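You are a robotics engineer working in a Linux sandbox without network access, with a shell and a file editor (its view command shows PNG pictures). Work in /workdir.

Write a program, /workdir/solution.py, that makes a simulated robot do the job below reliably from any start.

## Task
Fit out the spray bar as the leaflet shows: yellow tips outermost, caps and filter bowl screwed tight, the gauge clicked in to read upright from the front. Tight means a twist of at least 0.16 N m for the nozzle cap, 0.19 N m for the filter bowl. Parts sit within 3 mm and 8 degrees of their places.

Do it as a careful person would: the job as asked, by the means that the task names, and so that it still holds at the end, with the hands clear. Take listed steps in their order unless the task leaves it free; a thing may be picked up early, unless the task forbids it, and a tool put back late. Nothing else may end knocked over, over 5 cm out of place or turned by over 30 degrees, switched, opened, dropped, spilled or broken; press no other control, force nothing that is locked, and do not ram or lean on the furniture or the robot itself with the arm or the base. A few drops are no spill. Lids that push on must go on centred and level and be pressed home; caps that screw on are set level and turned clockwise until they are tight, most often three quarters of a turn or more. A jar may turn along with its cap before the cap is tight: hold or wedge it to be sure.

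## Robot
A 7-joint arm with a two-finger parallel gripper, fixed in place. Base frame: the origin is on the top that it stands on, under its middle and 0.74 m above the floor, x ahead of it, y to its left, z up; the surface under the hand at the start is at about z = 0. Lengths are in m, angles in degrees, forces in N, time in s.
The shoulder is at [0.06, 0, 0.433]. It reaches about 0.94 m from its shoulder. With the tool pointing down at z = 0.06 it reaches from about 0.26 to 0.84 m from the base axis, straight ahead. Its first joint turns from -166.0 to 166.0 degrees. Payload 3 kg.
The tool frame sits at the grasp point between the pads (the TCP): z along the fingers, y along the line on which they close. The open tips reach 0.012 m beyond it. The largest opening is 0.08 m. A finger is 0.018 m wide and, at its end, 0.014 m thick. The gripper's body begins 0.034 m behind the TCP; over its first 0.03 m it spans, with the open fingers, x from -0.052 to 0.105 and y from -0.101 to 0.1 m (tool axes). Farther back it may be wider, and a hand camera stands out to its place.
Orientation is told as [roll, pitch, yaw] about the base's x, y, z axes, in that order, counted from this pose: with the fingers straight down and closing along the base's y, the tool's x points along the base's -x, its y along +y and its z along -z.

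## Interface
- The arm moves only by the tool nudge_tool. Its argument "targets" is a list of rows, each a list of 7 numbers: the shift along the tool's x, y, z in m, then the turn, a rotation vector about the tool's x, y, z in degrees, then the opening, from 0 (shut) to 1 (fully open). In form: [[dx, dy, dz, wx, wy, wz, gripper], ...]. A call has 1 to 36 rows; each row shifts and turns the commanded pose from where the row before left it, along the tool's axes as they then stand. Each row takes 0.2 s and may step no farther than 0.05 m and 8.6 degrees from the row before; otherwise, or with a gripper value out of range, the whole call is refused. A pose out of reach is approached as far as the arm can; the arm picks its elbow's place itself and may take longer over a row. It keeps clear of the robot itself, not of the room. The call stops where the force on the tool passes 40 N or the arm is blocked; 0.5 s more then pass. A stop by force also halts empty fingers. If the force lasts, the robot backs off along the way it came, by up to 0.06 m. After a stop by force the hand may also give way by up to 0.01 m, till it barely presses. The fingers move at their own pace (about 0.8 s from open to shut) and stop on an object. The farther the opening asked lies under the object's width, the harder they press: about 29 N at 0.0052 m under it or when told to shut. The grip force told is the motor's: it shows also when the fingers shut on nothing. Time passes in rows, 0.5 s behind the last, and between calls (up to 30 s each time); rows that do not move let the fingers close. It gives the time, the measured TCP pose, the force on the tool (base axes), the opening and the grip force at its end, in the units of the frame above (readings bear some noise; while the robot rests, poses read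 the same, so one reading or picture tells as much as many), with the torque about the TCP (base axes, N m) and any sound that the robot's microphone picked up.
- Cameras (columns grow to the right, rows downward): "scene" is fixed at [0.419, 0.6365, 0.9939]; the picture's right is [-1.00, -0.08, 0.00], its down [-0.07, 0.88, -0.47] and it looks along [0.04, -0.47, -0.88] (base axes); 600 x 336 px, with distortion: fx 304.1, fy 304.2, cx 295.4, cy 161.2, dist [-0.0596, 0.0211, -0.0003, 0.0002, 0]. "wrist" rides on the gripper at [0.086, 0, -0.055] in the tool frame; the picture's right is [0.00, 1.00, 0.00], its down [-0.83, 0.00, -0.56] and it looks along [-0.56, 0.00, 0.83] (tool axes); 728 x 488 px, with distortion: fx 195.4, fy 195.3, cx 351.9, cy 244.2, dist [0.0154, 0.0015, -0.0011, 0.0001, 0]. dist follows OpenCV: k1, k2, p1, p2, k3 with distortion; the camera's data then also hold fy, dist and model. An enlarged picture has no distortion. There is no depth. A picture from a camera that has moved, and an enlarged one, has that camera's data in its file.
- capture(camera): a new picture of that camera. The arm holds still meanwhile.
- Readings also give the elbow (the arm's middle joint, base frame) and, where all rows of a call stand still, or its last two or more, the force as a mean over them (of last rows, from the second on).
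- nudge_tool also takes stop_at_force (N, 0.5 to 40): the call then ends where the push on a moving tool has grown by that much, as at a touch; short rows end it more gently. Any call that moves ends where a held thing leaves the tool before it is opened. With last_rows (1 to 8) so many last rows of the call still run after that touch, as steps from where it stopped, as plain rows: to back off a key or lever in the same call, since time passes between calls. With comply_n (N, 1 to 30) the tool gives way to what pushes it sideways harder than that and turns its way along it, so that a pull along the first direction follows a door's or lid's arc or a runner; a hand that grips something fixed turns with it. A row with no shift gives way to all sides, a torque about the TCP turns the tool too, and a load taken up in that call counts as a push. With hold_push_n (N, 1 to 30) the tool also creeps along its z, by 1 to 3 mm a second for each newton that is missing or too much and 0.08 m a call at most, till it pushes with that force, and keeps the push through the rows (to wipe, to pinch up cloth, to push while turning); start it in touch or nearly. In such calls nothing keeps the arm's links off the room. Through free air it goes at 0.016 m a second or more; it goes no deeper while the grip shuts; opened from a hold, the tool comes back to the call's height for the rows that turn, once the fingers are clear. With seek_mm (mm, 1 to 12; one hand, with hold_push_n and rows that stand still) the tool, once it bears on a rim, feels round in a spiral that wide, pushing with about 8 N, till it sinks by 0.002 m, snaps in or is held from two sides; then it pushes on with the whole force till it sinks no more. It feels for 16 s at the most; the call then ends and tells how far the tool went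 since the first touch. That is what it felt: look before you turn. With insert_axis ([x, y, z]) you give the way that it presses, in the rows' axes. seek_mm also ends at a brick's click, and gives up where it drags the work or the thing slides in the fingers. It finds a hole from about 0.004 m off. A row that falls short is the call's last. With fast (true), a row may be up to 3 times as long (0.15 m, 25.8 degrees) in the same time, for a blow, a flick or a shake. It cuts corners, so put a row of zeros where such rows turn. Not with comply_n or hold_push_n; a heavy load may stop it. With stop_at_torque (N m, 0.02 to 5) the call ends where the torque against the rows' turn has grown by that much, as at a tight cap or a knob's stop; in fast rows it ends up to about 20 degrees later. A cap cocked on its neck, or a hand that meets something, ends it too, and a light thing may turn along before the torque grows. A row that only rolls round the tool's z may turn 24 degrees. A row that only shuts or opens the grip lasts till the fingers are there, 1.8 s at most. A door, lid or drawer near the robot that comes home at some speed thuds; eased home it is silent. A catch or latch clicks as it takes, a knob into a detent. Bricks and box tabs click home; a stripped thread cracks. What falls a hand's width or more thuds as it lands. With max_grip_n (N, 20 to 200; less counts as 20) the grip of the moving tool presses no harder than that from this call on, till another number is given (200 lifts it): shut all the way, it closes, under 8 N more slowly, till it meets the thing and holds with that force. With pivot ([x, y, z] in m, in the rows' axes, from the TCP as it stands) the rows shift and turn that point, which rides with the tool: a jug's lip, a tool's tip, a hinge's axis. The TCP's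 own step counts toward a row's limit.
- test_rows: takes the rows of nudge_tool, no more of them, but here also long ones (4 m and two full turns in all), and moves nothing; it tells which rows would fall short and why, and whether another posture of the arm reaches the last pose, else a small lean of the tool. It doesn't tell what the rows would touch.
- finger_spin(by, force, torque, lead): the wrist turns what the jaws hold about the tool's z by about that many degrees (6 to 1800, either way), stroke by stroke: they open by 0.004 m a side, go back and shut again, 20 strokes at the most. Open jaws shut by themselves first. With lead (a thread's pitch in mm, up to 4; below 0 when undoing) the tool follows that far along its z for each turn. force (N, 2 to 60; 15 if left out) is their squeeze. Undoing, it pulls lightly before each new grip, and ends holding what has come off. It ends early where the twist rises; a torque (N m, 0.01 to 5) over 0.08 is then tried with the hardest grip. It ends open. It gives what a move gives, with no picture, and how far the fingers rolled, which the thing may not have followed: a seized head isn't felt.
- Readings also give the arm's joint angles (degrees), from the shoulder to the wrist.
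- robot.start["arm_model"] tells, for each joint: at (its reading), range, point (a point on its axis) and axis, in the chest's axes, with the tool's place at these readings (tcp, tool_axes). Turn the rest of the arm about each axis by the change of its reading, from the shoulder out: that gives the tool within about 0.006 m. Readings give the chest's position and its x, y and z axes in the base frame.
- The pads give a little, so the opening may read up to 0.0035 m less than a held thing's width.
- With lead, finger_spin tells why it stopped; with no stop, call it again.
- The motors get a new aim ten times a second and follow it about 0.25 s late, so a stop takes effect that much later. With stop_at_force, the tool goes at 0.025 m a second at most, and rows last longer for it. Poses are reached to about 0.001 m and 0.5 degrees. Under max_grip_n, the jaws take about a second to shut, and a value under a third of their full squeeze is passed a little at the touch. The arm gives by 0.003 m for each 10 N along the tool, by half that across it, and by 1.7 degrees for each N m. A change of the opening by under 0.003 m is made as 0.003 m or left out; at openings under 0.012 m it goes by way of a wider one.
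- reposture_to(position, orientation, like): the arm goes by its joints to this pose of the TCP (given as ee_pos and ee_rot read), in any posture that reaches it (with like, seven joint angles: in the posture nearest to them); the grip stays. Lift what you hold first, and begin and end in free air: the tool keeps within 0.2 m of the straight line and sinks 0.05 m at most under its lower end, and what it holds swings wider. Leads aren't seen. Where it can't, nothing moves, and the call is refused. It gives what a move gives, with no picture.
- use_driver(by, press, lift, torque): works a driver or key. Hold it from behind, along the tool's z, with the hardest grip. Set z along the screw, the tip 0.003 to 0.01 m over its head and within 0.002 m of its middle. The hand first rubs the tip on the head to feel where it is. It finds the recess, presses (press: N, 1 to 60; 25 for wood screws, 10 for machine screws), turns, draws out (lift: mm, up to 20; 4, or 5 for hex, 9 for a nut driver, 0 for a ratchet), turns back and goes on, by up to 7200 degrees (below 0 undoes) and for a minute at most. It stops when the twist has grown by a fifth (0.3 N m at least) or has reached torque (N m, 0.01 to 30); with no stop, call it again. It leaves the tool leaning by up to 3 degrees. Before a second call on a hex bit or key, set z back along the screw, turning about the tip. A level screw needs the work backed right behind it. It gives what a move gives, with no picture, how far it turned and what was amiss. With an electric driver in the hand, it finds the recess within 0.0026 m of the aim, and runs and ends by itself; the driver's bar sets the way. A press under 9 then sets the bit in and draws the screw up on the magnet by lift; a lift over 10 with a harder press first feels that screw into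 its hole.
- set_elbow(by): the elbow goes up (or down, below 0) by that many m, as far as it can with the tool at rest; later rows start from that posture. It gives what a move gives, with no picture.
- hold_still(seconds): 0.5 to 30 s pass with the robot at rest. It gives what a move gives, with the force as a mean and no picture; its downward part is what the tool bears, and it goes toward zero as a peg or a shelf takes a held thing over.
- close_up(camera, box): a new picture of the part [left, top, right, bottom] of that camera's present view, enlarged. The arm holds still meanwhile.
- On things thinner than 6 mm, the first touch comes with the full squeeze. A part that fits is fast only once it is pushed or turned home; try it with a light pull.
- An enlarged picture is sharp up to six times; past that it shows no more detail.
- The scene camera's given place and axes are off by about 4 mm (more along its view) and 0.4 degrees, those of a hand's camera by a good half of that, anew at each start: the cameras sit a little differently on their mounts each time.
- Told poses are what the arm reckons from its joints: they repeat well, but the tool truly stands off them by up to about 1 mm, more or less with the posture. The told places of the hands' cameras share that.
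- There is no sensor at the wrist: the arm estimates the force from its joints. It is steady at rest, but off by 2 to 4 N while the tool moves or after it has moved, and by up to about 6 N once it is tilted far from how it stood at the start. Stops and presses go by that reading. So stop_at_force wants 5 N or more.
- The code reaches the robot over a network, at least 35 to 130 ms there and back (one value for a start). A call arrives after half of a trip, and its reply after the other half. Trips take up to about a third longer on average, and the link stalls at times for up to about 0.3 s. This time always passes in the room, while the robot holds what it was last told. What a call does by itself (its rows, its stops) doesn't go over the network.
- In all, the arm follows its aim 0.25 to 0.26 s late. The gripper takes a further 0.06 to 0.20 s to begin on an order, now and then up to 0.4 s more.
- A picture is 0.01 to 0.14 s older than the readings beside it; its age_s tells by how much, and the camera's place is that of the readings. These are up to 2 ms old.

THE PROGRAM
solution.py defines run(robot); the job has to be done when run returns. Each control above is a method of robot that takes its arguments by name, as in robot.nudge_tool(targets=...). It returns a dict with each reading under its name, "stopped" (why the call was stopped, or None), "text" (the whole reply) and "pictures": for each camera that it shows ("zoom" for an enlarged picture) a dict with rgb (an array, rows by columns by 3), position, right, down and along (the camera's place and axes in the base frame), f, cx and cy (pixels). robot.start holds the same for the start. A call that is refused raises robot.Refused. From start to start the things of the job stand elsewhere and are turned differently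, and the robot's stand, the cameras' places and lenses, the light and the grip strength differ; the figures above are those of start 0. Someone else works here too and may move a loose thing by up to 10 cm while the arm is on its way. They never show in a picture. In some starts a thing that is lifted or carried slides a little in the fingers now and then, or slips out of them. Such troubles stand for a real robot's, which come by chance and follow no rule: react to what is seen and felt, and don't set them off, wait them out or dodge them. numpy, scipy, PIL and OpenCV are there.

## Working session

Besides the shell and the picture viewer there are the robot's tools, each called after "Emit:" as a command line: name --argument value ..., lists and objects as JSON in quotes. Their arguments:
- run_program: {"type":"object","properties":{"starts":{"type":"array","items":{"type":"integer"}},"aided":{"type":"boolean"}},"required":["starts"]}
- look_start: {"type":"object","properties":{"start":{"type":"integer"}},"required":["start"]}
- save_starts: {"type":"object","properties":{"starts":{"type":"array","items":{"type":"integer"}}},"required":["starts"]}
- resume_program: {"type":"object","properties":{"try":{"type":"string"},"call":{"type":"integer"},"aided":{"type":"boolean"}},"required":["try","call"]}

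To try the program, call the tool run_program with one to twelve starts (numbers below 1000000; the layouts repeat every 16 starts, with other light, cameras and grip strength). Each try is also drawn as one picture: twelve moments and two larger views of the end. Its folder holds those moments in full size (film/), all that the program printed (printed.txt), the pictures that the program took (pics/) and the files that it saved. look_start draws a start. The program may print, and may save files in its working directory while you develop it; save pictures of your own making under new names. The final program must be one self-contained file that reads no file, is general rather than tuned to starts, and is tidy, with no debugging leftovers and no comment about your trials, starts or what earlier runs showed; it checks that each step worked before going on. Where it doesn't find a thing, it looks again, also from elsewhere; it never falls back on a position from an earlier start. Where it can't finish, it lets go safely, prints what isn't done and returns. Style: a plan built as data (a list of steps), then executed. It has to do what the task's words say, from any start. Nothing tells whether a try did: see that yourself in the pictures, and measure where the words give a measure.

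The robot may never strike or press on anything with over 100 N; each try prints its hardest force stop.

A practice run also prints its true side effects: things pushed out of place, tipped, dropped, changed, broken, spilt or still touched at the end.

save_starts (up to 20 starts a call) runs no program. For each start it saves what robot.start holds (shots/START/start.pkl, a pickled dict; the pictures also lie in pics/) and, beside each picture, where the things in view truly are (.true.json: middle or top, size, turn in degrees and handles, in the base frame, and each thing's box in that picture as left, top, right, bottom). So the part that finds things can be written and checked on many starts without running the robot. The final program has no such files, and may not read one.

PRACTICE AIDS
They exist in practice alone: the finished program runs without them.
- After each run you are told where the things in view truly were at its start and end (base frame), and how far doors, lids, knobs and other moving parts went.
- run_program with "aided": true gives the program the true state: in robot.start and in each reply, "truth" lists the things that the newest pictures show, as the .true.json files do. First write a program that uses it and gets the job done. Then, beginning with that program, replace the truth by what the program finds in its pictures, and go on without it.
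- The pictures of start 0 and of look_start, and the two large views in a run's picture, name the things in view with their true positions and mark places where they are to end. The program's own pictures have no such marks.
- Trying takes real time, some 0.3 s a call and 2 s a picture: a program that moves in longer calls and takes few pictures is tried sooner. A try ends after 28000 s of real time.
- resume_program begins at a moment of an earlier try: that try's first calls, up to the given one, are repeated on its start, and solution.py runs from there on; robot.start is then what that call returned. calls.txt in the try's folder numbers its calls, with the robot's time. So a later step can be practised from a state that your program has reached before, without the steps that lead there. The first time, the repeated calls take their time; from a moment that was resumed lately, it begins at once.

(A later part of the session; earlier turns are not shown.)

```bash
cd /workdir && cat src/c_bench.py
```

```text
# ---------------------------------------------------------------- the parts and the bar

@dataclass(eq=False)
class Kind:
    """A kind of part. Heights are in m from its foot; entry and seat are heights of its foot above the bench."""
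    name: str
    shape: Shape            # as seen loose or in the hand
    colour: str             # the mask that shows it
    mark: float             # the height of what that mask shows
    width: float            # where it is gripped
    grip: float             # the height for the middle of the pads
    lowest: float           # the pads stay above this height
    entry: float            # where it begins to overlap what it goes onto
    seat: float             # where it belongs
    fitted: Shape = None    # as seen on the bar, if that differs
    tilts: tuple = (0,)     # how far its axis rises when it lies on its side
    squeeze: float = 0.     # the opening that holds it
    torque: float = 0.      # the twist to screw it on with
    push: float = 7.        # the force to seat it with
    slack: float = 0.       # how far it may tilt when it is let go on the bench

    def __post_init__(self):
        self.fitted = self.fitted or self.shape


def disc(radius):
    return Shape('dark', [(0, 0, 0), (radius, 0, 1)])


STRAINER_HEAD = [(10.5, 24, 1), (10.5, 32, 1), (5.2, 32, 1), (5.2, 41, 1), (3.9, 43, 1), (0, 43, 1)]
TIP_OUTLINE = [(0, 0, 0), (10.5, 0, 1), (10.5, 3.1, 1), (9.7, 4, 1), (7.8, 4, 1), (7.8, 17.6, 1), (4.9, 22, 1), (0, 22, 1)]
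SEAL_OUTLINE = [(0, 0, 0), (9.9, 0, 1), (10.5, 0.6, 1), (10.5, 3.4, 1), (9.9, 4, 1)]
ELEMENT_HEAD = [(13, 42, 0), (13, 54.5, 1), (11.6, 56, 1), (0, 56, 1)]
PORT_BORE, NECK_BORE, COUPLER_BORE = (disc(7.05), 0.0735), (disc(13.6), 0.0590), (disc(5.3), 0.0650)

STRAINER = Kind('strainer', Shape('red', [(0, 0, 0), (5.5, 0, 1), (6.5, 1.5, 1), (6.5, 6.2, 1), (6.5, 20, 0), (6.5, 24, 1),
                                          *STRAINER_HEAD]),
                'red', mark=0.031, width=0.021, grip=0.0335, lowest=0.025, entry=0.074, seat=0.050,
                fitted=Shape('red', [(0, 24, 0), *STRAINER_HEAD]), tilts=(10,))
SEAL = Kind('seal', Shape('dark', [*SEAL_OUTLINE, (0, 4, 1)], 0.25),
            'black', mark=0.003, width=0.021, grip=0.005, lowest=-0.002, entry=0.093, seat=0.082,
            fitted=Shape('dark', [*SEAL_OUTLINE, (5.2, 4, 1), (5.2, 9, 0), (3.9, 11, 0), (0, 11, 0)]), tilts=(), squeeze=0.0195)
YELLOW_TIP, BLUE_TIP = (
    Kind(f'{colour} tip', Shape(colour, TIP_OUTLINE), colour, mark=0.010, width=0.0156, grip=0.014, lowest=0.0054,
         entry=0.093, seat=0.086, tilts=(-10,), slack=22) for colour in ('yellow', 'blue'))
CAP = Kind('cap', Shape('dark', [(0, 0, 0), (16.4, 0, 1), (17.05, 2, 1), (17.05, 24.3, 1), (16.6, 25, 1), (16.6, 27, 1),
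                                 (15.8, 28, 1), (0, 28, 1)]),
           'black', mark=0.020, width=0.034, grip=0.017, lowest=0.005, entry=0.108, seat=0.065, torque=0.24, slack=22)
ELEMENT = Kind('filter element', Shape('green', [(0, 0, 0), (11.6, 0, 1), (13, 1.5, 1), (13, 14, 1), *ELEMENT_HEAD], 0.08),
               'green', mark=0.050, width=0.026, grip=0.046, lowest=0.036, entry=0.060, seat=0.040,
               fitted=Shape('green', [(0, 20, 0), (13, 20, 0), *ELEMENT_HEAD], 0.08))
BOWL = Kind('filter bowl', Shape('pale', [(0, 0, 0), (23.4, 0, 1), (23.4, 17.2, 1), (21.3, 17.2, 1), (21.2, 55.6, 1),
                                          (17.2, 60, 1), (13.9, 61, 1), (0, 61, 1)], 0.06),
            'pale', mark=0.025, width=0.0425, grip=0.040, lowest=0.025, entry=0.096,
            seat=0.047, tilts=(-3,), torque=0.28, slack=10)
GAUGE = Kind('gauge', Shape('light', [(0, 0, 0), (5, 0, 0), (5, 26, 0), (25, 26, 0), (25, 48, 0), (23, 48, 0), (0, 48, 1)]),
             'pale', mark=0.048, width=0.050, grip=0.039, lowest=0.028, entry=0.066, seat=0.048,
             tilts=(), push=30.)
KINDS = (STRAINER, SEAL, YELLOW_TIP, BLUE_TIP, CAP, ELEMENT, GAUGE, BOWL)

# The bar's frame: from the filter neck along the bar, and away from its label. Sockets: place, radius, top, bore.
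SOCKETS = {'neck': (0., 0.018, 0.060, NECK_BORE), 'coupler': (0.337, 0.011, 0.066, COUPLER_BORE),
           **{f'port {k + 1}': (0.0745 + 0.065 * k, 0.015, 0.074, PORT_BORE) for k in range(4)}}
PEG_HEIGHT, GAUGE_STAND_HEIGHT = 0.015, 0.007


def patch(xs, ys, height=0.):
    return lattice(xs, ys, [height])


def rim(length, width):
    """Points round a rectangle on the bench."""
    return np.vstack([patch(np.linspace(-0.45, 0.45, 12) * length, [-width / 2, width / 2]),
                      patch([-length / 2, length / 2], np.linspace(-0.4, 0.4, 5) * width)])


# What the fixed things look like from above: points of one height each, their mask, and how much they count.
BAR_LOOK = [(patch(np.linspace(-0.015, 0.32, 14), [-0.01, 0.01], 0.045), 'grey', 1.),
            (rim(0.416, 0.072) + (0.164, 0, 0), 'other', 1.),
            (rim(0.448, 0.104) + (0.164, 0, 0), 'bench', 1.),
            (patch([0.33, 0.337, 0.344], [-0.007, 0, 0.007], 0.06), 'yellow', 0.5)]
TRAY_LOOK = [(rim(0.19, 0.093), 'pale', 1.), (rim(0.218, 0.121), 'bench', 1.)]
LEAFLET_LOOK = [(patch(np.linspace(-0.205, 0.205, 24), [0.005, 0.03]), 'other', 1.),
                (patch(np.linspace(-0.2, 0.2, 24), [-0.005, -0.02]), 'bench', 1.),
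                (patch([-0.23, -0.215, 0.215, 0.23], [0.005, 0.015]), 'bench', 0.3)]


class Overview:
    """The masks of several views, laid out on level planes."""
    CELL, CORNER, CELLS = 0.004, np.array([-0.6, -1.1]), np.array([450, 550])

    def __init__(self, views, tint):
        self.views, self.masks, self.planes = views, [sort_pixels(view, tint) for view in views], {}
        self.places = lattice(*map(np.arange, self.CELLS)) * self.CELL + self.CORNER

    def plane(self, colour, height):
        """Bench is what any view shows as bench; another colour has to show in all views."""
        if (colour, height) not in self.planes:
            points = np.c_[self.places, np.full(len(self.places), height)]
            seen, shown = np.zeros((2, len(points)))
            for view, masks in zip(self.views, self.masks):
                pixels = view.project(points)
                free = ~view.cover([box.grown(0.002) for box in view.blockers + ROBOT_BODY[:2]])
                visible = ndimage.map_coordinates(free, pixels.T[::-1], order=0) & (view.camera.inner(points)[:, 2] > 0.05)
                seen += visible
                shown += visible * sample(np.float32(masks[colour]), pixels)
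            plane = np.minimum(shown, 1) if colour == 'bench' else shown / np.maximum(seen, 1)
            self.planes[colour, height] = np.float32(plane).reshape(self.CELLS)
        return self.planes[colour, height]

    def scores(self, look, places, heading):
        total = 0.
        for points, colour, weight in look:
            cells = (places[:, None] + (points @ turn(UP * heading).T)[:, :2] - self.CORNER) / self.CELL
            total += weight * cv2.remap(self.plane(colour, points[0, 2]), np.float32(cells[..., ::-1]), None,
                                        cv2.INTER_LINEAR).mean(1)
        return total / sum(weight for _, _, weight in look)

    def match(self, look, places, headings):
        """The frame on the bench where a look fits best, and how well."""
        for _ in range(2):
            scores = np.array([self.scores(look, places, heading) for heading in headings])
            row, column = np.unravel_index(scores.argmax(), scores.shape)
            place, heading = places[column], headings[row]
            places, headings = place + lattice(*[np.arange(-12, 13, 2) * MM] * 2), heading + np.arange(-3, 3.1, 0.5)
        return Frame.on_bench(*place, heading), scores.max()

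    def where(self, colour, height, stride=2):
        """The places that show a colour."""
        shown = self.plane(colour, height)[::stride, ::stride] > 0.6
        return self.places.reshape(*self.CELLS, 2)[::stride, ::stride][shown]

    def bench_top(self):
        """The bench's top as a flat box."""
        green = cv2.morphologyEx(np.uint8(self.plane('bench', 0.) > 0.6), cv2.MORPH_OPEN, np.ones((5, 5)))
        labels, _ = ndimage.label(cv2.dilate(green, np.ones((7, 7))))
        largest = (labels == np.bincount(labels[labels > 0]).argmax()) & (green > 0)
        middle, size, heading = cv2.minAreaRect(np.float32(self.places[largest.ravel()]))
        return Box(Frame.on_bench(*middle, heading), np.r_[size, 0] / -2 - UP * 0.1, np.r_[size, 0] / 2)


# ---------------------------------------------------------------- what stands where

@dataclass(eq=False)
class Thing:
    kind: Kind
    pose: Pose
    socket: str = None

    @property
    def solid(self):
        return Cylinder(self.pose, self.kind.shape.radius, self.kind.shape.height)


class Bench:
    """The fixed things, the loose parts and the parts on the bar."""

    def __init__(self, views):
        self.tint = bench_tint(views)
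        overview = Overview(views, self.tint)
        self.top = overview.bench_top()
        places = overview.where('grey', 0.045)
        places = places[self.holds(places)]
        if not len(places):
            raise Trouble('the spray bar was not found')
        self.bar, bar_score = overview.match(BAR_LOOK, places, np.arange(0, 360, 3))
        heading = bearing(self.bar.axes[:, 0])
        around = self.bar.outer(patch(np.arange(-0.45, 0.65, 0.008), np.arange(-0.3, 0.3, 0.008)))[:, :2]
        tray, tray_score = overview.match(TRAY_LOOK, around, heading + np.arange(-90, 90, 6))
        behind = self.bar.outer(patch(np.arange(-0.3, 0.6, 0.008), np.arange(0.06, 0.33, 0.008)))[:, :2]
        leaflet, leaflet_score = overview.match(LEAFLET_LOOK, behind, heading + np.arange(-30, 31, 3))
        if min(bar_score, tray_score, leaflet_score) < 0.7:
            raise Trouble('the spray bar, the tray or the leaflet was not found')
        self.tray = Box(tray, (-0.102, -0.053, 0), (0.102, 0.053, 0.005))
        self.leaflet = [Box(leaflet @ Frame(np.zeros(3), turn([-30, 0, 0])), (-0.215, -0.003, 0), (0.215, 0.045, 0.31)),
                        Box(leaflet, (-0.215, 0.07, 0), (0.215, 0.2, 0.12))]
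        self.loose, self.fitted, self.stands = [], [], []

    def holds(self, places, margin=0.):
        """Which places lie on the bench's top."""
        return (np.abs(self.top.frame.inner(np.c_[places, 0 * places[:, 0]]))[:, :2] < self.top.high[:2] - margin).all(1)

    def socket(self, name, height=0.):
        return Pose(self.bar.outer([SOCKETS[name][0], 0, height]), UP)

    def bar_solids(self):
        return [Box(self.bar, (-0.051, -0.043, 0), (0.379, 0.043, 0.005)),
                Box(self.bar, (-0.05, -0.022, 0), (0.357, 0.021, 0.046))] + \
               [Cylinder(self.socket(name), radius, top) for name, (_, radius, top, _) in SOCKETS.items()]

    def walls(self):
        """Walls are taken to stand at every edge of the bench but the robot's."""
        robot = self.top.frame.inner(np.zeros(3))
        sides = sorted(np.vstack([np.eye(3)[:2], -np.eye(3)[:2]]), key=lambda side: np.abs(side) @ self.top.high - side @ robot)
        return [Box(self.top.frame.shifted(self.top.frame.axes @ side * (np.abs(side) @ self.top.high + 2)), [-2] * 3, [2] * 3)
                for side in sides[1:]]

    def obstacles(self, but=None):
        """Everything that stands on or round the bench, but what shares the axis of a given pose."""
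        solids = [*self.bar_solids(), *self.stands, *(thing.solid for thing in self.loose + self.fitted)]
        if but is not None:
            solids = [solid for solid in solids
                      if isinstance(solid, Box) or np.linalg.norm((solid.pose.foot - but.foot)[:2]) > 0.005]
        return [*solids, *self.leaflet, self.tray, *self.walls(), *ROBOT_BODY]

    def align_bar(self, sightings):
        """Lays the bar's frame through the sockets that were seen, given as (name, place)."""
        along = np.array([SOCKETS[name][0] for name, _ in sightings])
        if len(along) < 3 or np.ptp(along) < 0.12:
            raise Trouble('the sockets of the spray bar were not found')
        places = np.array([place[:2] for _, place in sightings])
        heading = bearing((along - along.mean()) @ places)
        self.bar = Frame.on_bench(*np.median(places - along[:, None] * level(heading)[:2], 0), heading)

    def resting_poses(self, kind, point):
        """The ways a part may rest with its mark over a point: first upright, then upside down and on its side."""
        shape, floor = kind.shape, 0.
        if kind is SEAL and self.tray.distance(point * (1, 1, 0)) < 0.003:
            floor = PEG_HEIGHT
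        elif kind is GAUGE:
            floor = GAUGE_STAND_HEIGHT
        axes = [UP] + [-UP] * bool(kind.tilts)
        axes += [level(heading) * np.cos(np.radians(tilt)) + UP * np.sin(np.radians(tilt))
                 for tilt in kind.tilts for heading in range(0, 360, 15)]
        poses = []
        for axis in axes:
            sink = (shape.z * axis[2] - shape.r * np.hypot(*axis[:2])).min()
            poses.append(Pose(np.r_[(point - axis * kind.mark)[:2], floor - sink], axis))
        return poses

    def identify(self, kind, view, pixel, span):
        """The best pose of a part whose mark lies at a pixel, and its quality."""
        shape, found = kind.shape, []
        for pose in self.resting_poses(kind, view.point_at(pixel, kind.mark + PEG_HEIGHT * (kind is SEAL))):
            mark = pose.at(kind.mark)
            pose, score = shape.search(Pose(pose.foot + view.point_at(pixel, mark[2]) - mark, pose.axis), view, span)
            found.append((score, pose))
            if len(found) == 1:
                best = shape.fit(pose, [view], (0.004, 0.004, 0.002))
                if best[1] > 0.85:
                    return best
        for _, pose in sorted(found[1:], key=lambda entry: -entry[0])[:3]:
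            pose, quality = shape.fit(pose, [view], (0.004, 0.004, 0.001), (3, 3, 10) if abs(pose.axis[2]) < 0.9 else (0, 0, 0))
            if quality > best[1] + 0.08:
                best = pose, quality - 0.08
        return best

    def notice(self, view, zoom):
        """Brings the list of loose parts up to date with a whole picture; zoom gives enlarged views of it."""
        masks = sort_pixels(view, self.tint)
        screens = [box.grown(0.003) for box in (*view.blockers, *ROBOT_BODY[:2], *self.leaflet)]
        bar = self.bar_solids()
        for kind in KINDS:
            neutral = kind.colour in ('black', 'pale')
            hidden = view.cover(screens) | view.cover(bar[:1] * neutral + [bar[1].grown(0.002)] + bar[2:], -0.005 if neutral else kind.mark)
            hidden |= view.cover([self.tray.grown(0.008)] * (kind.colour == 'pale'))
            mask = ndimage.binary_fill_holes(masks[kind.colour]) & ~hidden
            for thing in [thing for thing in self.loose if thing.kind is kind]:
                spot = view.cover([thing.solid])
                others = view.cover([other.solid for other in self.loose + self.fitted if other is not thing])
                if view.shows(thing.solid.skin(1)).all() and (spot & (hidden | others)).sum() < 0.2 * spot.sum() \
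                        and (spot & mask).sum() < 0.1 * spot.sum():
                    self.loose.remove(thing)
            self.find_new(kind, view, zoom, mask)

    def find_new(self, kind, view, zoom, mask):
        """Looks closely at the blobs of a mask that no known part accounts for."""
        size = min(kind.shape.radius, 0.015)
        for _ in range(12):
            known = [Cylinder(Pose(thing.pose.at(-0.004), thing.pose.axis), thing.kind.shape.radius + 0.004, thing.kind.shape.height + 0.008)
                     for thing in self.loose + self.fitted if thing.kind.colour == kind.colour or kind.colour in ('black', 'pale')]
            mask = mask & ~view.cover(known + self.stands)
            depth = ndimage.gaussian_filter(ndimage.distance_transform_edt(mask), 1)
            peaks = np.argwhere((depth == ndimage.maximum_filter(depth, 7)) & (depth > 0.9))[:, ::-1]
            points = np.array([view.point_at(peak, kind.mark) for peak in peaks]).reshape(-1, 3)
            sizes = (depth[peaks[:, 1], peaks[:, 0]] + 0.7) / np.array([view.pixels_per_metre(point) for point in points])
            likely = np.flatnonzero(self.holds(points[:, :2], 0.008) & (sizes > 0.45 * size) & (sizes < 2.2 * kind.shape.radius))
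            if not len(likely):
                return
            index = likely[sizes[likely].argmax()]
            close = zoom(points[index], 0.06 + 1.5 * kind.shape.height)
            close.blockers += [STAND, *self.leaflet, self.bar_solids()[1]]
            pose, quality = self.identify(kind, close, close.project(points[index]), 0.014)
            if quality > 0.55 and all(np.linalg.norm(pose.at(kind.mark) - thing.pose.at(thing.kind.mark)) > 0.012 for thing in self.loose):
                self.loose.append(Thing(kind, pose))
                if kind is GAUGE and not self.stands:
                    self.stands.append(Cylinder(Pose(pose.foot * (1, 1, 0), UP), 0.034, 0.005))
                    self.stands.append(Cylinder(Pose(pose.foot * (1, 1, 0), UP), 0.011, 0.028))
            spot = view.cover([Cylinder(Pose(points[index] - UP * size, UP), 1.3 * size, 2 * size)])
            mask = mask & ~spot
```

```bash
cd /workdir && cat src/d_arm.py src/e_plan.py
```

```text
# ---------------------------------------------------------------- the arm

class Kinematics:
    """The arm's model, for many postures at once."""

    def __init__(self, start):
        model = start['arm_model']
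        chest = Frame(np.array(start['chest position']), np.array(start['chest axes']).T)
        self.rest = np.array(model['at'])
        self.low, self.high = np.array(model['range']).T
        self.points, self.hinges = chest.outer(model['point']), unit(np.array(model['axis']) @ chest.axes.T)
        self.tool = chest @ Frame(np.array(model['tcp']), Rotation.from_matrix(np.array(model['tool_axes']).T).as_matrix())
        self.shoulder = self.points[1]

    def forward(self, postures):
        """TCP, tool axes, and a point and the axis of each joint."""
        rotation, shift = np.tile(np.eye(3), (len(postures), 1, 1)), np.zeros((len(postures), 3))
        points, hinges = [], []
        for point, hinge, angle in zip(self.points, self.hinges, (postures - self.rest).T):
            points.append(rotation @ point + shift)
            hinges.append(rotation @ hinge)
            rotation = rotation @ turn(angle[:, None] * hinge)
            shift = points[-1] - rotation @ point
        return rotation @ self.tool.origin + shift, rotation @ self.tool.axes, np.stack(points, 1), np.stack(hinges, 1)

    def inverse(self, origins, axes, postures, margin=3.):
        """Postures near the given ones that reach the poses, and which of them do."""
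        for _ in range(30):
            tcp, now, points, hinges = self.forward(postures)
            twist = Rotation.from_matrix(axes @ now.transpose(0, 2, 1)).as_rotvec()
            error = np.hstack([origins - tcp, 0.3 * twist])
            slopes = np.concatenate([np.cross(hinges, tcp[:, None] - points), 0.3 * hinges], 2)
            for _ in range(2):
                normal = slopes.transpose(0, 2, 1) @ slopes + 2e-4 * np.eye(6)
                step = np.degrees(slopes @ np.linalg.solve(normal, error[..., None]))[..., 0]
                stuck = ((postures <= self.low + margin) & (step < 0)) | ((postures >= self.high - margin) & (step > 0))
                slopes = slopes * ~stuck[..., None]
            step *= np.minimum(1, 20 / (np.abs(step).max(1, keepdims=True) + 1e-9))
            postures = np.clip(postures + step, self.low + margin, self.high - margin)
        return postures, np.linalg.norm(error, axis=1) < 3e-4

    def seeds(self, origins, axes):
        """First guesses for each pose: the plain posture, and the wrist swung to either side."""
        azimuth = bearing(origins - self.shoulder)
        heading = bearing(axes[:, :, 1]) - 90
        guesses = []
        for swing in ((0, 0, 0, 0), (-28, 9, -95, 77), (28, -9, 95, -77), (25, -39, -55, 45), (-25, 39, 55, -45)):
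            roll = (azimuth - heading + swing[3] + 225) % 360 - 225
            guesses.append(np.stack([azimuth + swing[0], 30 + 0 * roll, swing[1] + 0 * roll, 135 + 0 * roll,
                                     swing[2] + 0 * roll, 15 + 0 * roll, roll], 1))
        return np.clip(np.stack(guesses, 1), self.low, self.high)

    def link_clearance(self, postures, obstacles):
        """How far the links from the elbow to the flange stay from the obstacles."""
        tcp, axes, points, _ = self.forward(postures)
        elbow, wrist, pointing = points[:, 3], points[:, 4], axes[:, :, 2]
        balls = [(elbow + (wrist - elbow) * share, radius)
                 for share, radius in ((0, 0.09), (0.25, 0.08), (0.5, 0.08), (0.75, 0.085), (1, 0.075))]
        balls += [(tcp - pointing * back, radius) for back, radius in ((0.13, 0.047), (0.17, 0.05), (0.21, 0.055), (0.25, 0.05))]
        centres = np.stack([centre for centre, _ in balls], 1)
        return (clearance(centres, obstacles) - [radius for _, radius in balls]).min(1)


class Arm:
    """Moves the tool and takes pictures. The rows of a move add up on the commanded pose, which aim follows."""

    def __init__(self, robot):
        self.robot, self.model = robot, Kinematics(robot.start)
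        self.read(robot.start)
        self.aim, self.opening = self.tool, min(self.gap, 0.08)
        self.lens = robot.start['pictures']['wrist']
        self.told_mount = self.mount = self.tool.inverse() @ self.told_camera(self.lens)

    def read(self, reply):
        self.reply = reply
        axes = Rotation.from_euler('xyz', reply['ee_rot'], degrees=True).as_matrix() @ TOOL_DOWN
        self.tool = Frame(np.array(reply['ee_pos']), axes)
        self.posture, self.gap = np.array(reply['joint angles']), reply['finger_gap']
        self.force = np.array(reply['ft_force'])
        return reply['stopped']

    def call(self, control, **arguments):
        """Runs a control that leaves the tool wherever it ends."""
        stopped = self.read(getattr(self.robot, control)(**arguments))
        self.aim = self.tool
        return stopped

    def move(self, goal, step=0.03, opening=None, rest=0, **options):
        """Moves the tool along a straight line. Gives the reason if it was stopped."""
        if opening is not None:
            self.opening = opening
        shift = goal.origin - self.aim.origin
        twist = Rotation.from_matrix(self.aim.axes.T @ goal.axes).as_rotvec(degrees=True)
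        count = int(max(1, np.ceil(np.linalg.norm(shift) / step), np.ceil(np.linalg.norm(twist) / 6)))
        grip = float(np.clip(self.opening / 0.08, 0, 1))
        rows = [[*(shift / count @ self.aim.axes @ turn(twist * k / count)).tolist(), *(twist / count).tolist(), grip]
                for k in range(count)] + [[0.] * 6 + [grip]] * rest
        for first in range(0, len(rows), 36):
            stopped = self.read(self.robot.nudge_tool(targets=rows[first:first + 36], **options))
            if stopped:
                self.aim = self.tool
                return stopped
        strayed = np.linalg.norm(self.tool.origin - goal.origin) > 1.3 * MM
        self.aim = self.tool if strayed else goal
        return None

    def reach(self, goal, step=0.03):
        """A move through free air that has to arrive."""
        for _ in range(3):
            stopped = self.move(goal, step)
            if stopped:
                raise Trouble(f'the arm was stopped ({stopped})')
            if self.aim is goal:
                return
        if np.linalg.norm(self.tool.origin - goal.origin) > 3 * MM:
            raise Trouble('the arm fell short')

    def set_opening(self, opening, **options):
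        self.move(self.aim, opening=opening, **options)

    def swing(self, goal, posture):
        """Goes to a pose by the joints."""
        angles = Rotation.from_matrix(goal.axes @ TOOL_DOWN).as_euler('xyz', degrees=True)
        try:
            stopped = self.call('reposture_to', position=goal.origin.tolist(), orientation=angles.tolist(),
                                like=posture.tolist())
        except self.robot.Refused as refusal:
            raise Trouble(f'the arm refused a move ({refusal})') from None
        if stopped or np.linalg.norm(self.tool.origin - goal.origin) > 5 * MM:
            raise Trouble(f'the arm did not arrive ({stopped})')
        self.aim = goal

    @staticmethod
    def told_camera(picture):
        axes = np.stack([picture['right'], picture['down'], picture['along']], 1)
        return Frame(np.array(picture['position']), Rotation.from_matrix(axes).as_matrix())

    def picture(self, point=None, width=None):
        """The wrist camera's whole picture, or one enlarged to show that width around a point."""
        self.read(self.robot.hold_still(seconds=0.5))
        if point is None:
            return self.robot.capture(camera='wrist')['pictures']['wrist']
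        whole = View(self.lens, self.tool @ self.mount)
        zoom = np.clip(whole.size[1] / (width * whole.pixels_per_metre(point)), 1.2, 6)
        half = whole.size / zoom / 2
        middle = np.clip(whole.project(point), half, whole.size - half)
        box = [int(edge) for edge in (*(middle - half), *(middle + half))]
        return self.robot.close_up(camera='wrist', box=box)['pictures']['zoom']

    def blockers(self, tool):
        return [Box(tool @ box.frame, box.low, box.high) for box in finger_boxes(self.gap) + HAND_BODY[:1]]

    def look(self, point=None, width=None):
        picture = self.picture(point, width)
        tool = self.told_camera(picture) @ self.told_mount.inverse()
        view = View(picture, tool @ self.mount, self.blockers(tool))
        view.tool = tool
        return view

    def calibrate(self, pictures, views):
        """Finds the camera's true place from pictures of the open fingers, and corrects the views taken so far."""
        mount, quality = fit_mount(pictures, self.told_mount)
        if quality < 0.5:
            raise Trouble('the fingers were not seen clearly')
        self.mount = mount
        for view in views:
            view.camera = view.tool @ mount



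# ---------------------------------------------------------------- planning

HEADINGS, LEANS = np.arange(0, 360, 10), np.arange(-90, 71, 10)
TRAVEL_LAYER = Box(BASE, (-2, -2, -1), (2, 2, 0.048))


def hand_points(gap, pitch):
    """Points on the hand's body and on its fingers, in the tool frame."""
    return (np.vstack([box.skin(pitch) for box in HAND_BODY]),
            np.vstack([box.skin(pitch / 2) for box in finger_boxes(gap)]))


def room(origins, axes, points, obstacles):
    """For each pose of the tool: how far the points that ride with it stay from the obstacles."""
    nearest, span = np.full(len(origins), 0.05), np.linalg.norm(points, axis=1).max()
    placed = points @ axes.transpose(0, 2, 1) + origins[:, None]
    for obstacle in obstacles:
        near = (obstacle.distance(origins) < span + nearest) & (nearest > 0)
        if near.any():
            nearest[near] = np.minimum(nearest[near], obstacle.distance(placed[near]).min(1))
    return nearest


def pad_reach(direction):
    """How far a pad reaches from its middle along a direction of the tool frame."""
    return 0.009 * np.abs(direction[..., 0]) + 0.0086 * np.abs(direction[..., 2])


def grasp_frame(kind, pose, axes):
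    """The tool's frame for holding a part with given tool axes, with the pads clear of the bench."""
    middle = pose.at(max(kind.grip, kind.lowest + pad_reach(pose.axis @ axes)))
    middle[2] = max(middle[2], 0.0012 + pad_reach(axes[2]))
    return Frame(middle - axes @ PAD_MIDDLE, axes)


def upright_lean(held):
    """The tool's lean at which a held part stands upright."""
    return np.degrees(np.arctan2(-held.axis[0], -held.axis[2]))


def upright_axes(held, heading):
    """Tool axes near a heading with which a held part stands upright."""
    axes = tool_axes(heading, upright_lean(held))
    return turn(np.degrees(np.cross(axes @ held.axis, UP))) @ axes


@dataclass
class Way:
    """How the hand gets to a goal: it hovers in a posture, goes straight to a point over the goal, then down."""
    goal: Frame
    lift: np.ndarray
    hover: np.ndarray
    posture: np.ndarray
    cost: float
    index: int

    @property
    def heading(self):
        return bearing(self.goal.axes[:, 1]) - 90


class Planner:
    def __init__(self, arm, bench):
        self.arm, self.bench, self.model = arm, bench, arm.model

    def clearances(self, origins, axes, lifts, hovers, gap, obstacles, load=None):
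        """The least room that the hand, and its load above the goal, have along each way."""
        body, fingers = hand_points(gap, 0.014)
        least = np.full(len(origins), 0.05)
        for shift, loaded in ((0 * lifts, False), (lifts, False), *((lifts + (hovers - lifts) * k / 4, True) for k in range(1, 5))):
            free = least > 0
            if free.any():
                at, turned = (origins + shift)[free], axes[free]
                riders = np.vstack([fingers, load]) if loaded and load is not None else fingers
                least[free] = np.minimum(least[free], np.minimum(room(at, turned, body, [self.bench.top] + obstacles),
                                                                 room(at, turned, riders, obstacles)))
        return least

    def posture_costs(self, postures):
        margin = np.minimum(postures - self.model.low, self.model.high - postures)
        stretched = np.maximum(62 - postures[:, 3], 0)
        return (np.maximum(14 - margin, 0) ** 2).sum(1) / 100 + (stretched / 14) ** 2 + np.abs(postures[:, [2, 4]]).sum(1) / 200

    def ways(self, goals, lift, rise, gap, obstacles, load=None):
        """The free ways to the goals, best first. The hand hovers by rise over a goal, and comes down by lift."""
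        options = [(index, hover) for index, goal in enumerate(goals) for back in [-goal.axes[:, 2]]
                   for hover in [UP * rise] + [UP * lift + back * (rise - lift) / max(back[2], 0.1)] * bool(0.4 < back[2] < 0.99)]
        indices, hovers = (np.array(column) for column in zip(*options))
        origins, axes = np.array([goal.origin for goal in goals])[indices], np.array([goal.axes for goal in goals])[indices]
        lifts = UP * lift + 0 * hovers
        spare = self.clearances(origins, axes, lifts, hovers, gap, obstacles, load)
        rows = np.flatnonzero(spare > 0.0015)
        if not len(rows):
            return []
        seeds = self.model.seeds(origins[rows], axes[rows])
        rows, postures = np.repeat(rows, seeds.shape[1]), seeds.reshape(-1, 7)
        costs = np.zeros(len(rows))
        for shift in (0 * hovers, hovers):
            postures, reached = self.model.inverse((origins + shift)[rows], axes[rows], postures)
            links = self.model.link_clearance(postures, [self.bench.top] + obstacles)
            keep = reached & (links > 0.003) & (postures[:, 3] > 36)
            costs = np.maximum(costs, self.posture_costs(postures) + np.maximum(1 - links / 0.03, 0))
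            rows, postures, costs = rows[keep], postures[keep], costs[keep]
            if not len(rows):
                return []
        aside = np.abs((bearing(axes[rows, :, 1]) - bearing(origins[rows] - self.model.shoulder) + 90) % 360 - 180)
        costs += 3 * np.maximum(1 - spare[rows] / 0.012, 0) ** 2 + aside / 500 + np.hypot(*hovers[rows, :2].T)
        found = {}
        for k in np.argsort(costs):
            row = rows[k]
            found.setdefault(indices[row], Way(goals[indices[row]], lifts[row], hovers[row], postures[k], costs[k], indices[row]))
        return list(found.values())

    def grasps(self, thing):
        """The ways to take hold of a loose part."""
        kind, pose = thing.kind, thing.pose
        if abs(pose.axis[2]) > 0.97:
            turns = lattice(HEADINGS, np.arange(-60, 41, 10))
        else:
            turns = lattice(bearing(pose.axis) + np.array([0, 180]), np.arange(-60, 41, 4))
        goals = [grasp_frame(kind, pose, tool_axes(*angles)) for angles in turns]
        body, _ = hand_points(0, 0.014)
        goals = [goal for goal in goals if thing.solid.distance(goal.outer(body)).min() > 0.003]
        top = thing.solid.skin(1)[:, 2].max()
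        rise = max(0.084, top + 0.035) - np.median([goal.origin[2] for goal in goals])
        rise = max(rise, 0.072 - min(pose.foot[2], 0.015))
        lift = 0.024 if kind is GAUGE else 0.01 if kind is SEAL else 0.004
        return self.ways(goals, lift, rise, opening_for(kind), self.bench.obstacles(pose))

    def placings(self, kind, socket, goals, load=None):
        """The ways to bring a part to its socket with the tool at one of the goals."""
        way_in = kind.entry - kind.seat
        return self.ways(goals, way_in + 0.004, way_in + 0.016, opening_for(kind),
                         self.bench.obstacles(self.bench.socket(socket)), load)

    def free_spots(self, kind, near):
        """Places on the bench where a part can stand and be taken from straight above, the handiest first."""
        spots = patch(np.arange(-0.3, 0.8, 0.02), np.arange(-0.7, 0.7, 0.02))
        reach = np.linalg.norm((spots - self.model.shoulder)[:, :2], axis=1)
        spots = spots[self.bench.holds(spots[:, :2], 0.08) & (reach > 0.31) & (reach < 0.66)]
        obstacles = self.bench.obstacles()
        low = clearance(spots + UP * 0.01, obstacles) - kind.shape.radius
        high = clearance(spots + UP * 0.09, [*self.bench.leaflet, *self.bench.walls(), *ROBOT_BODY])
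        costs = np.linalg.norm(spots - near, axis=1) + 8 * np.maximum(0.08 - low, 0) + 4 * np.maximum(0.16 - high, 0)
        chosen = []
        for spot in spots[np.argsort(costs)][np.sort(costs) < 1.2]:
            if len(chosen) < 8 and all(np.linalg.norm(spot - other) > 0.06 for other in chosen):
                chosen.append(spot)
        return chosen

    def route(self, posture, load=None):
        """Postures that lead from the arm's to the given one on free straight lines of the joints."""
        points = np.vstack([*hand_points(self.arm.gap, 0.03), *([] if load is None else [load])])
        obstacles = self.bench.obstacles()

        def spare(postures):
            tcp, axes, _, _ = self.model.forward(postures)
            return tcp, np.minimum(room(tcp, axes, points, obstacles + [TRAVEL_LAYER]),
                                   self.model.link_clearance(postures, obstacles + [self.bench.top]))

        ends = np.array([self.arm.posture, posture])
        end_points, end_room = spare(ends)

        def is_free(postures):
            tcp, free = spare(postures)
            needed = (end_room - 0.003 + 0.15 * np.linalg.norm(tcp[:, None] - end_points, axis=2)).min(1)
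            return free > np.minimum(needed, 0.02)

        nodes = self.waypoints(ends)
        nodes = np.vstack([ends, nodes[is_free(nodes)]])
        steps = np.abs(nodes[:, None] - nodes) * (1, 1.5, 1, 1.5, 0.5, 0.5, 0.2)
        lengths, checked = np.linalg.norm(steps, axis=2) + 15, set()
        while True:
            total, before = dijkstra(lengths, indices=1, return_predecessors=True)
            if np.isinf(total[0]):
                raise Trouble('the arm has no free route')
            path = [0]
            while path[-1] != 1:
                path.append(before[path[-1]])
            for a, b in set(zip(path, path[1:])) - checked:
                count = int(np.abs(nodes[a] - nodes[b]).max() / 2) + 3
                if not is_free(np.linspace(nodes[a], nodes[b], count)).all():
                    lengths[a, b] = lengths[b, a] = np.inf
                    break
                checked.add((a, b))
            else:
                return nodes[path[1:]]

    def waypoints(self, ends):
        """Postures above two given ones and between them."""
        tcp, axes, _, _ = self.model.forward(ends)
        raised = [self.model.inverse(tcp + UP * rise, axes, ends) for rise in (0.025, 0.06, 0.12, 0.2)]
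        high = self.model.seeds(tcp, axes)[:, 0] * (1, 0, 0, 0, 0, 0, 1) + (0, -12, 0, 132, 0, 56, 0)
        blends = [np.linspace(*(ends + (high - ends) * share), 4) for share in (0.06, 0.12, 0.2, 0.35, 0.6, 1)]
        return np.vstack([postures[reached] for postures, reached in raised] + blends)


def opening_for(kind):
    return 2 * kind.shape.radius + 0.011
```

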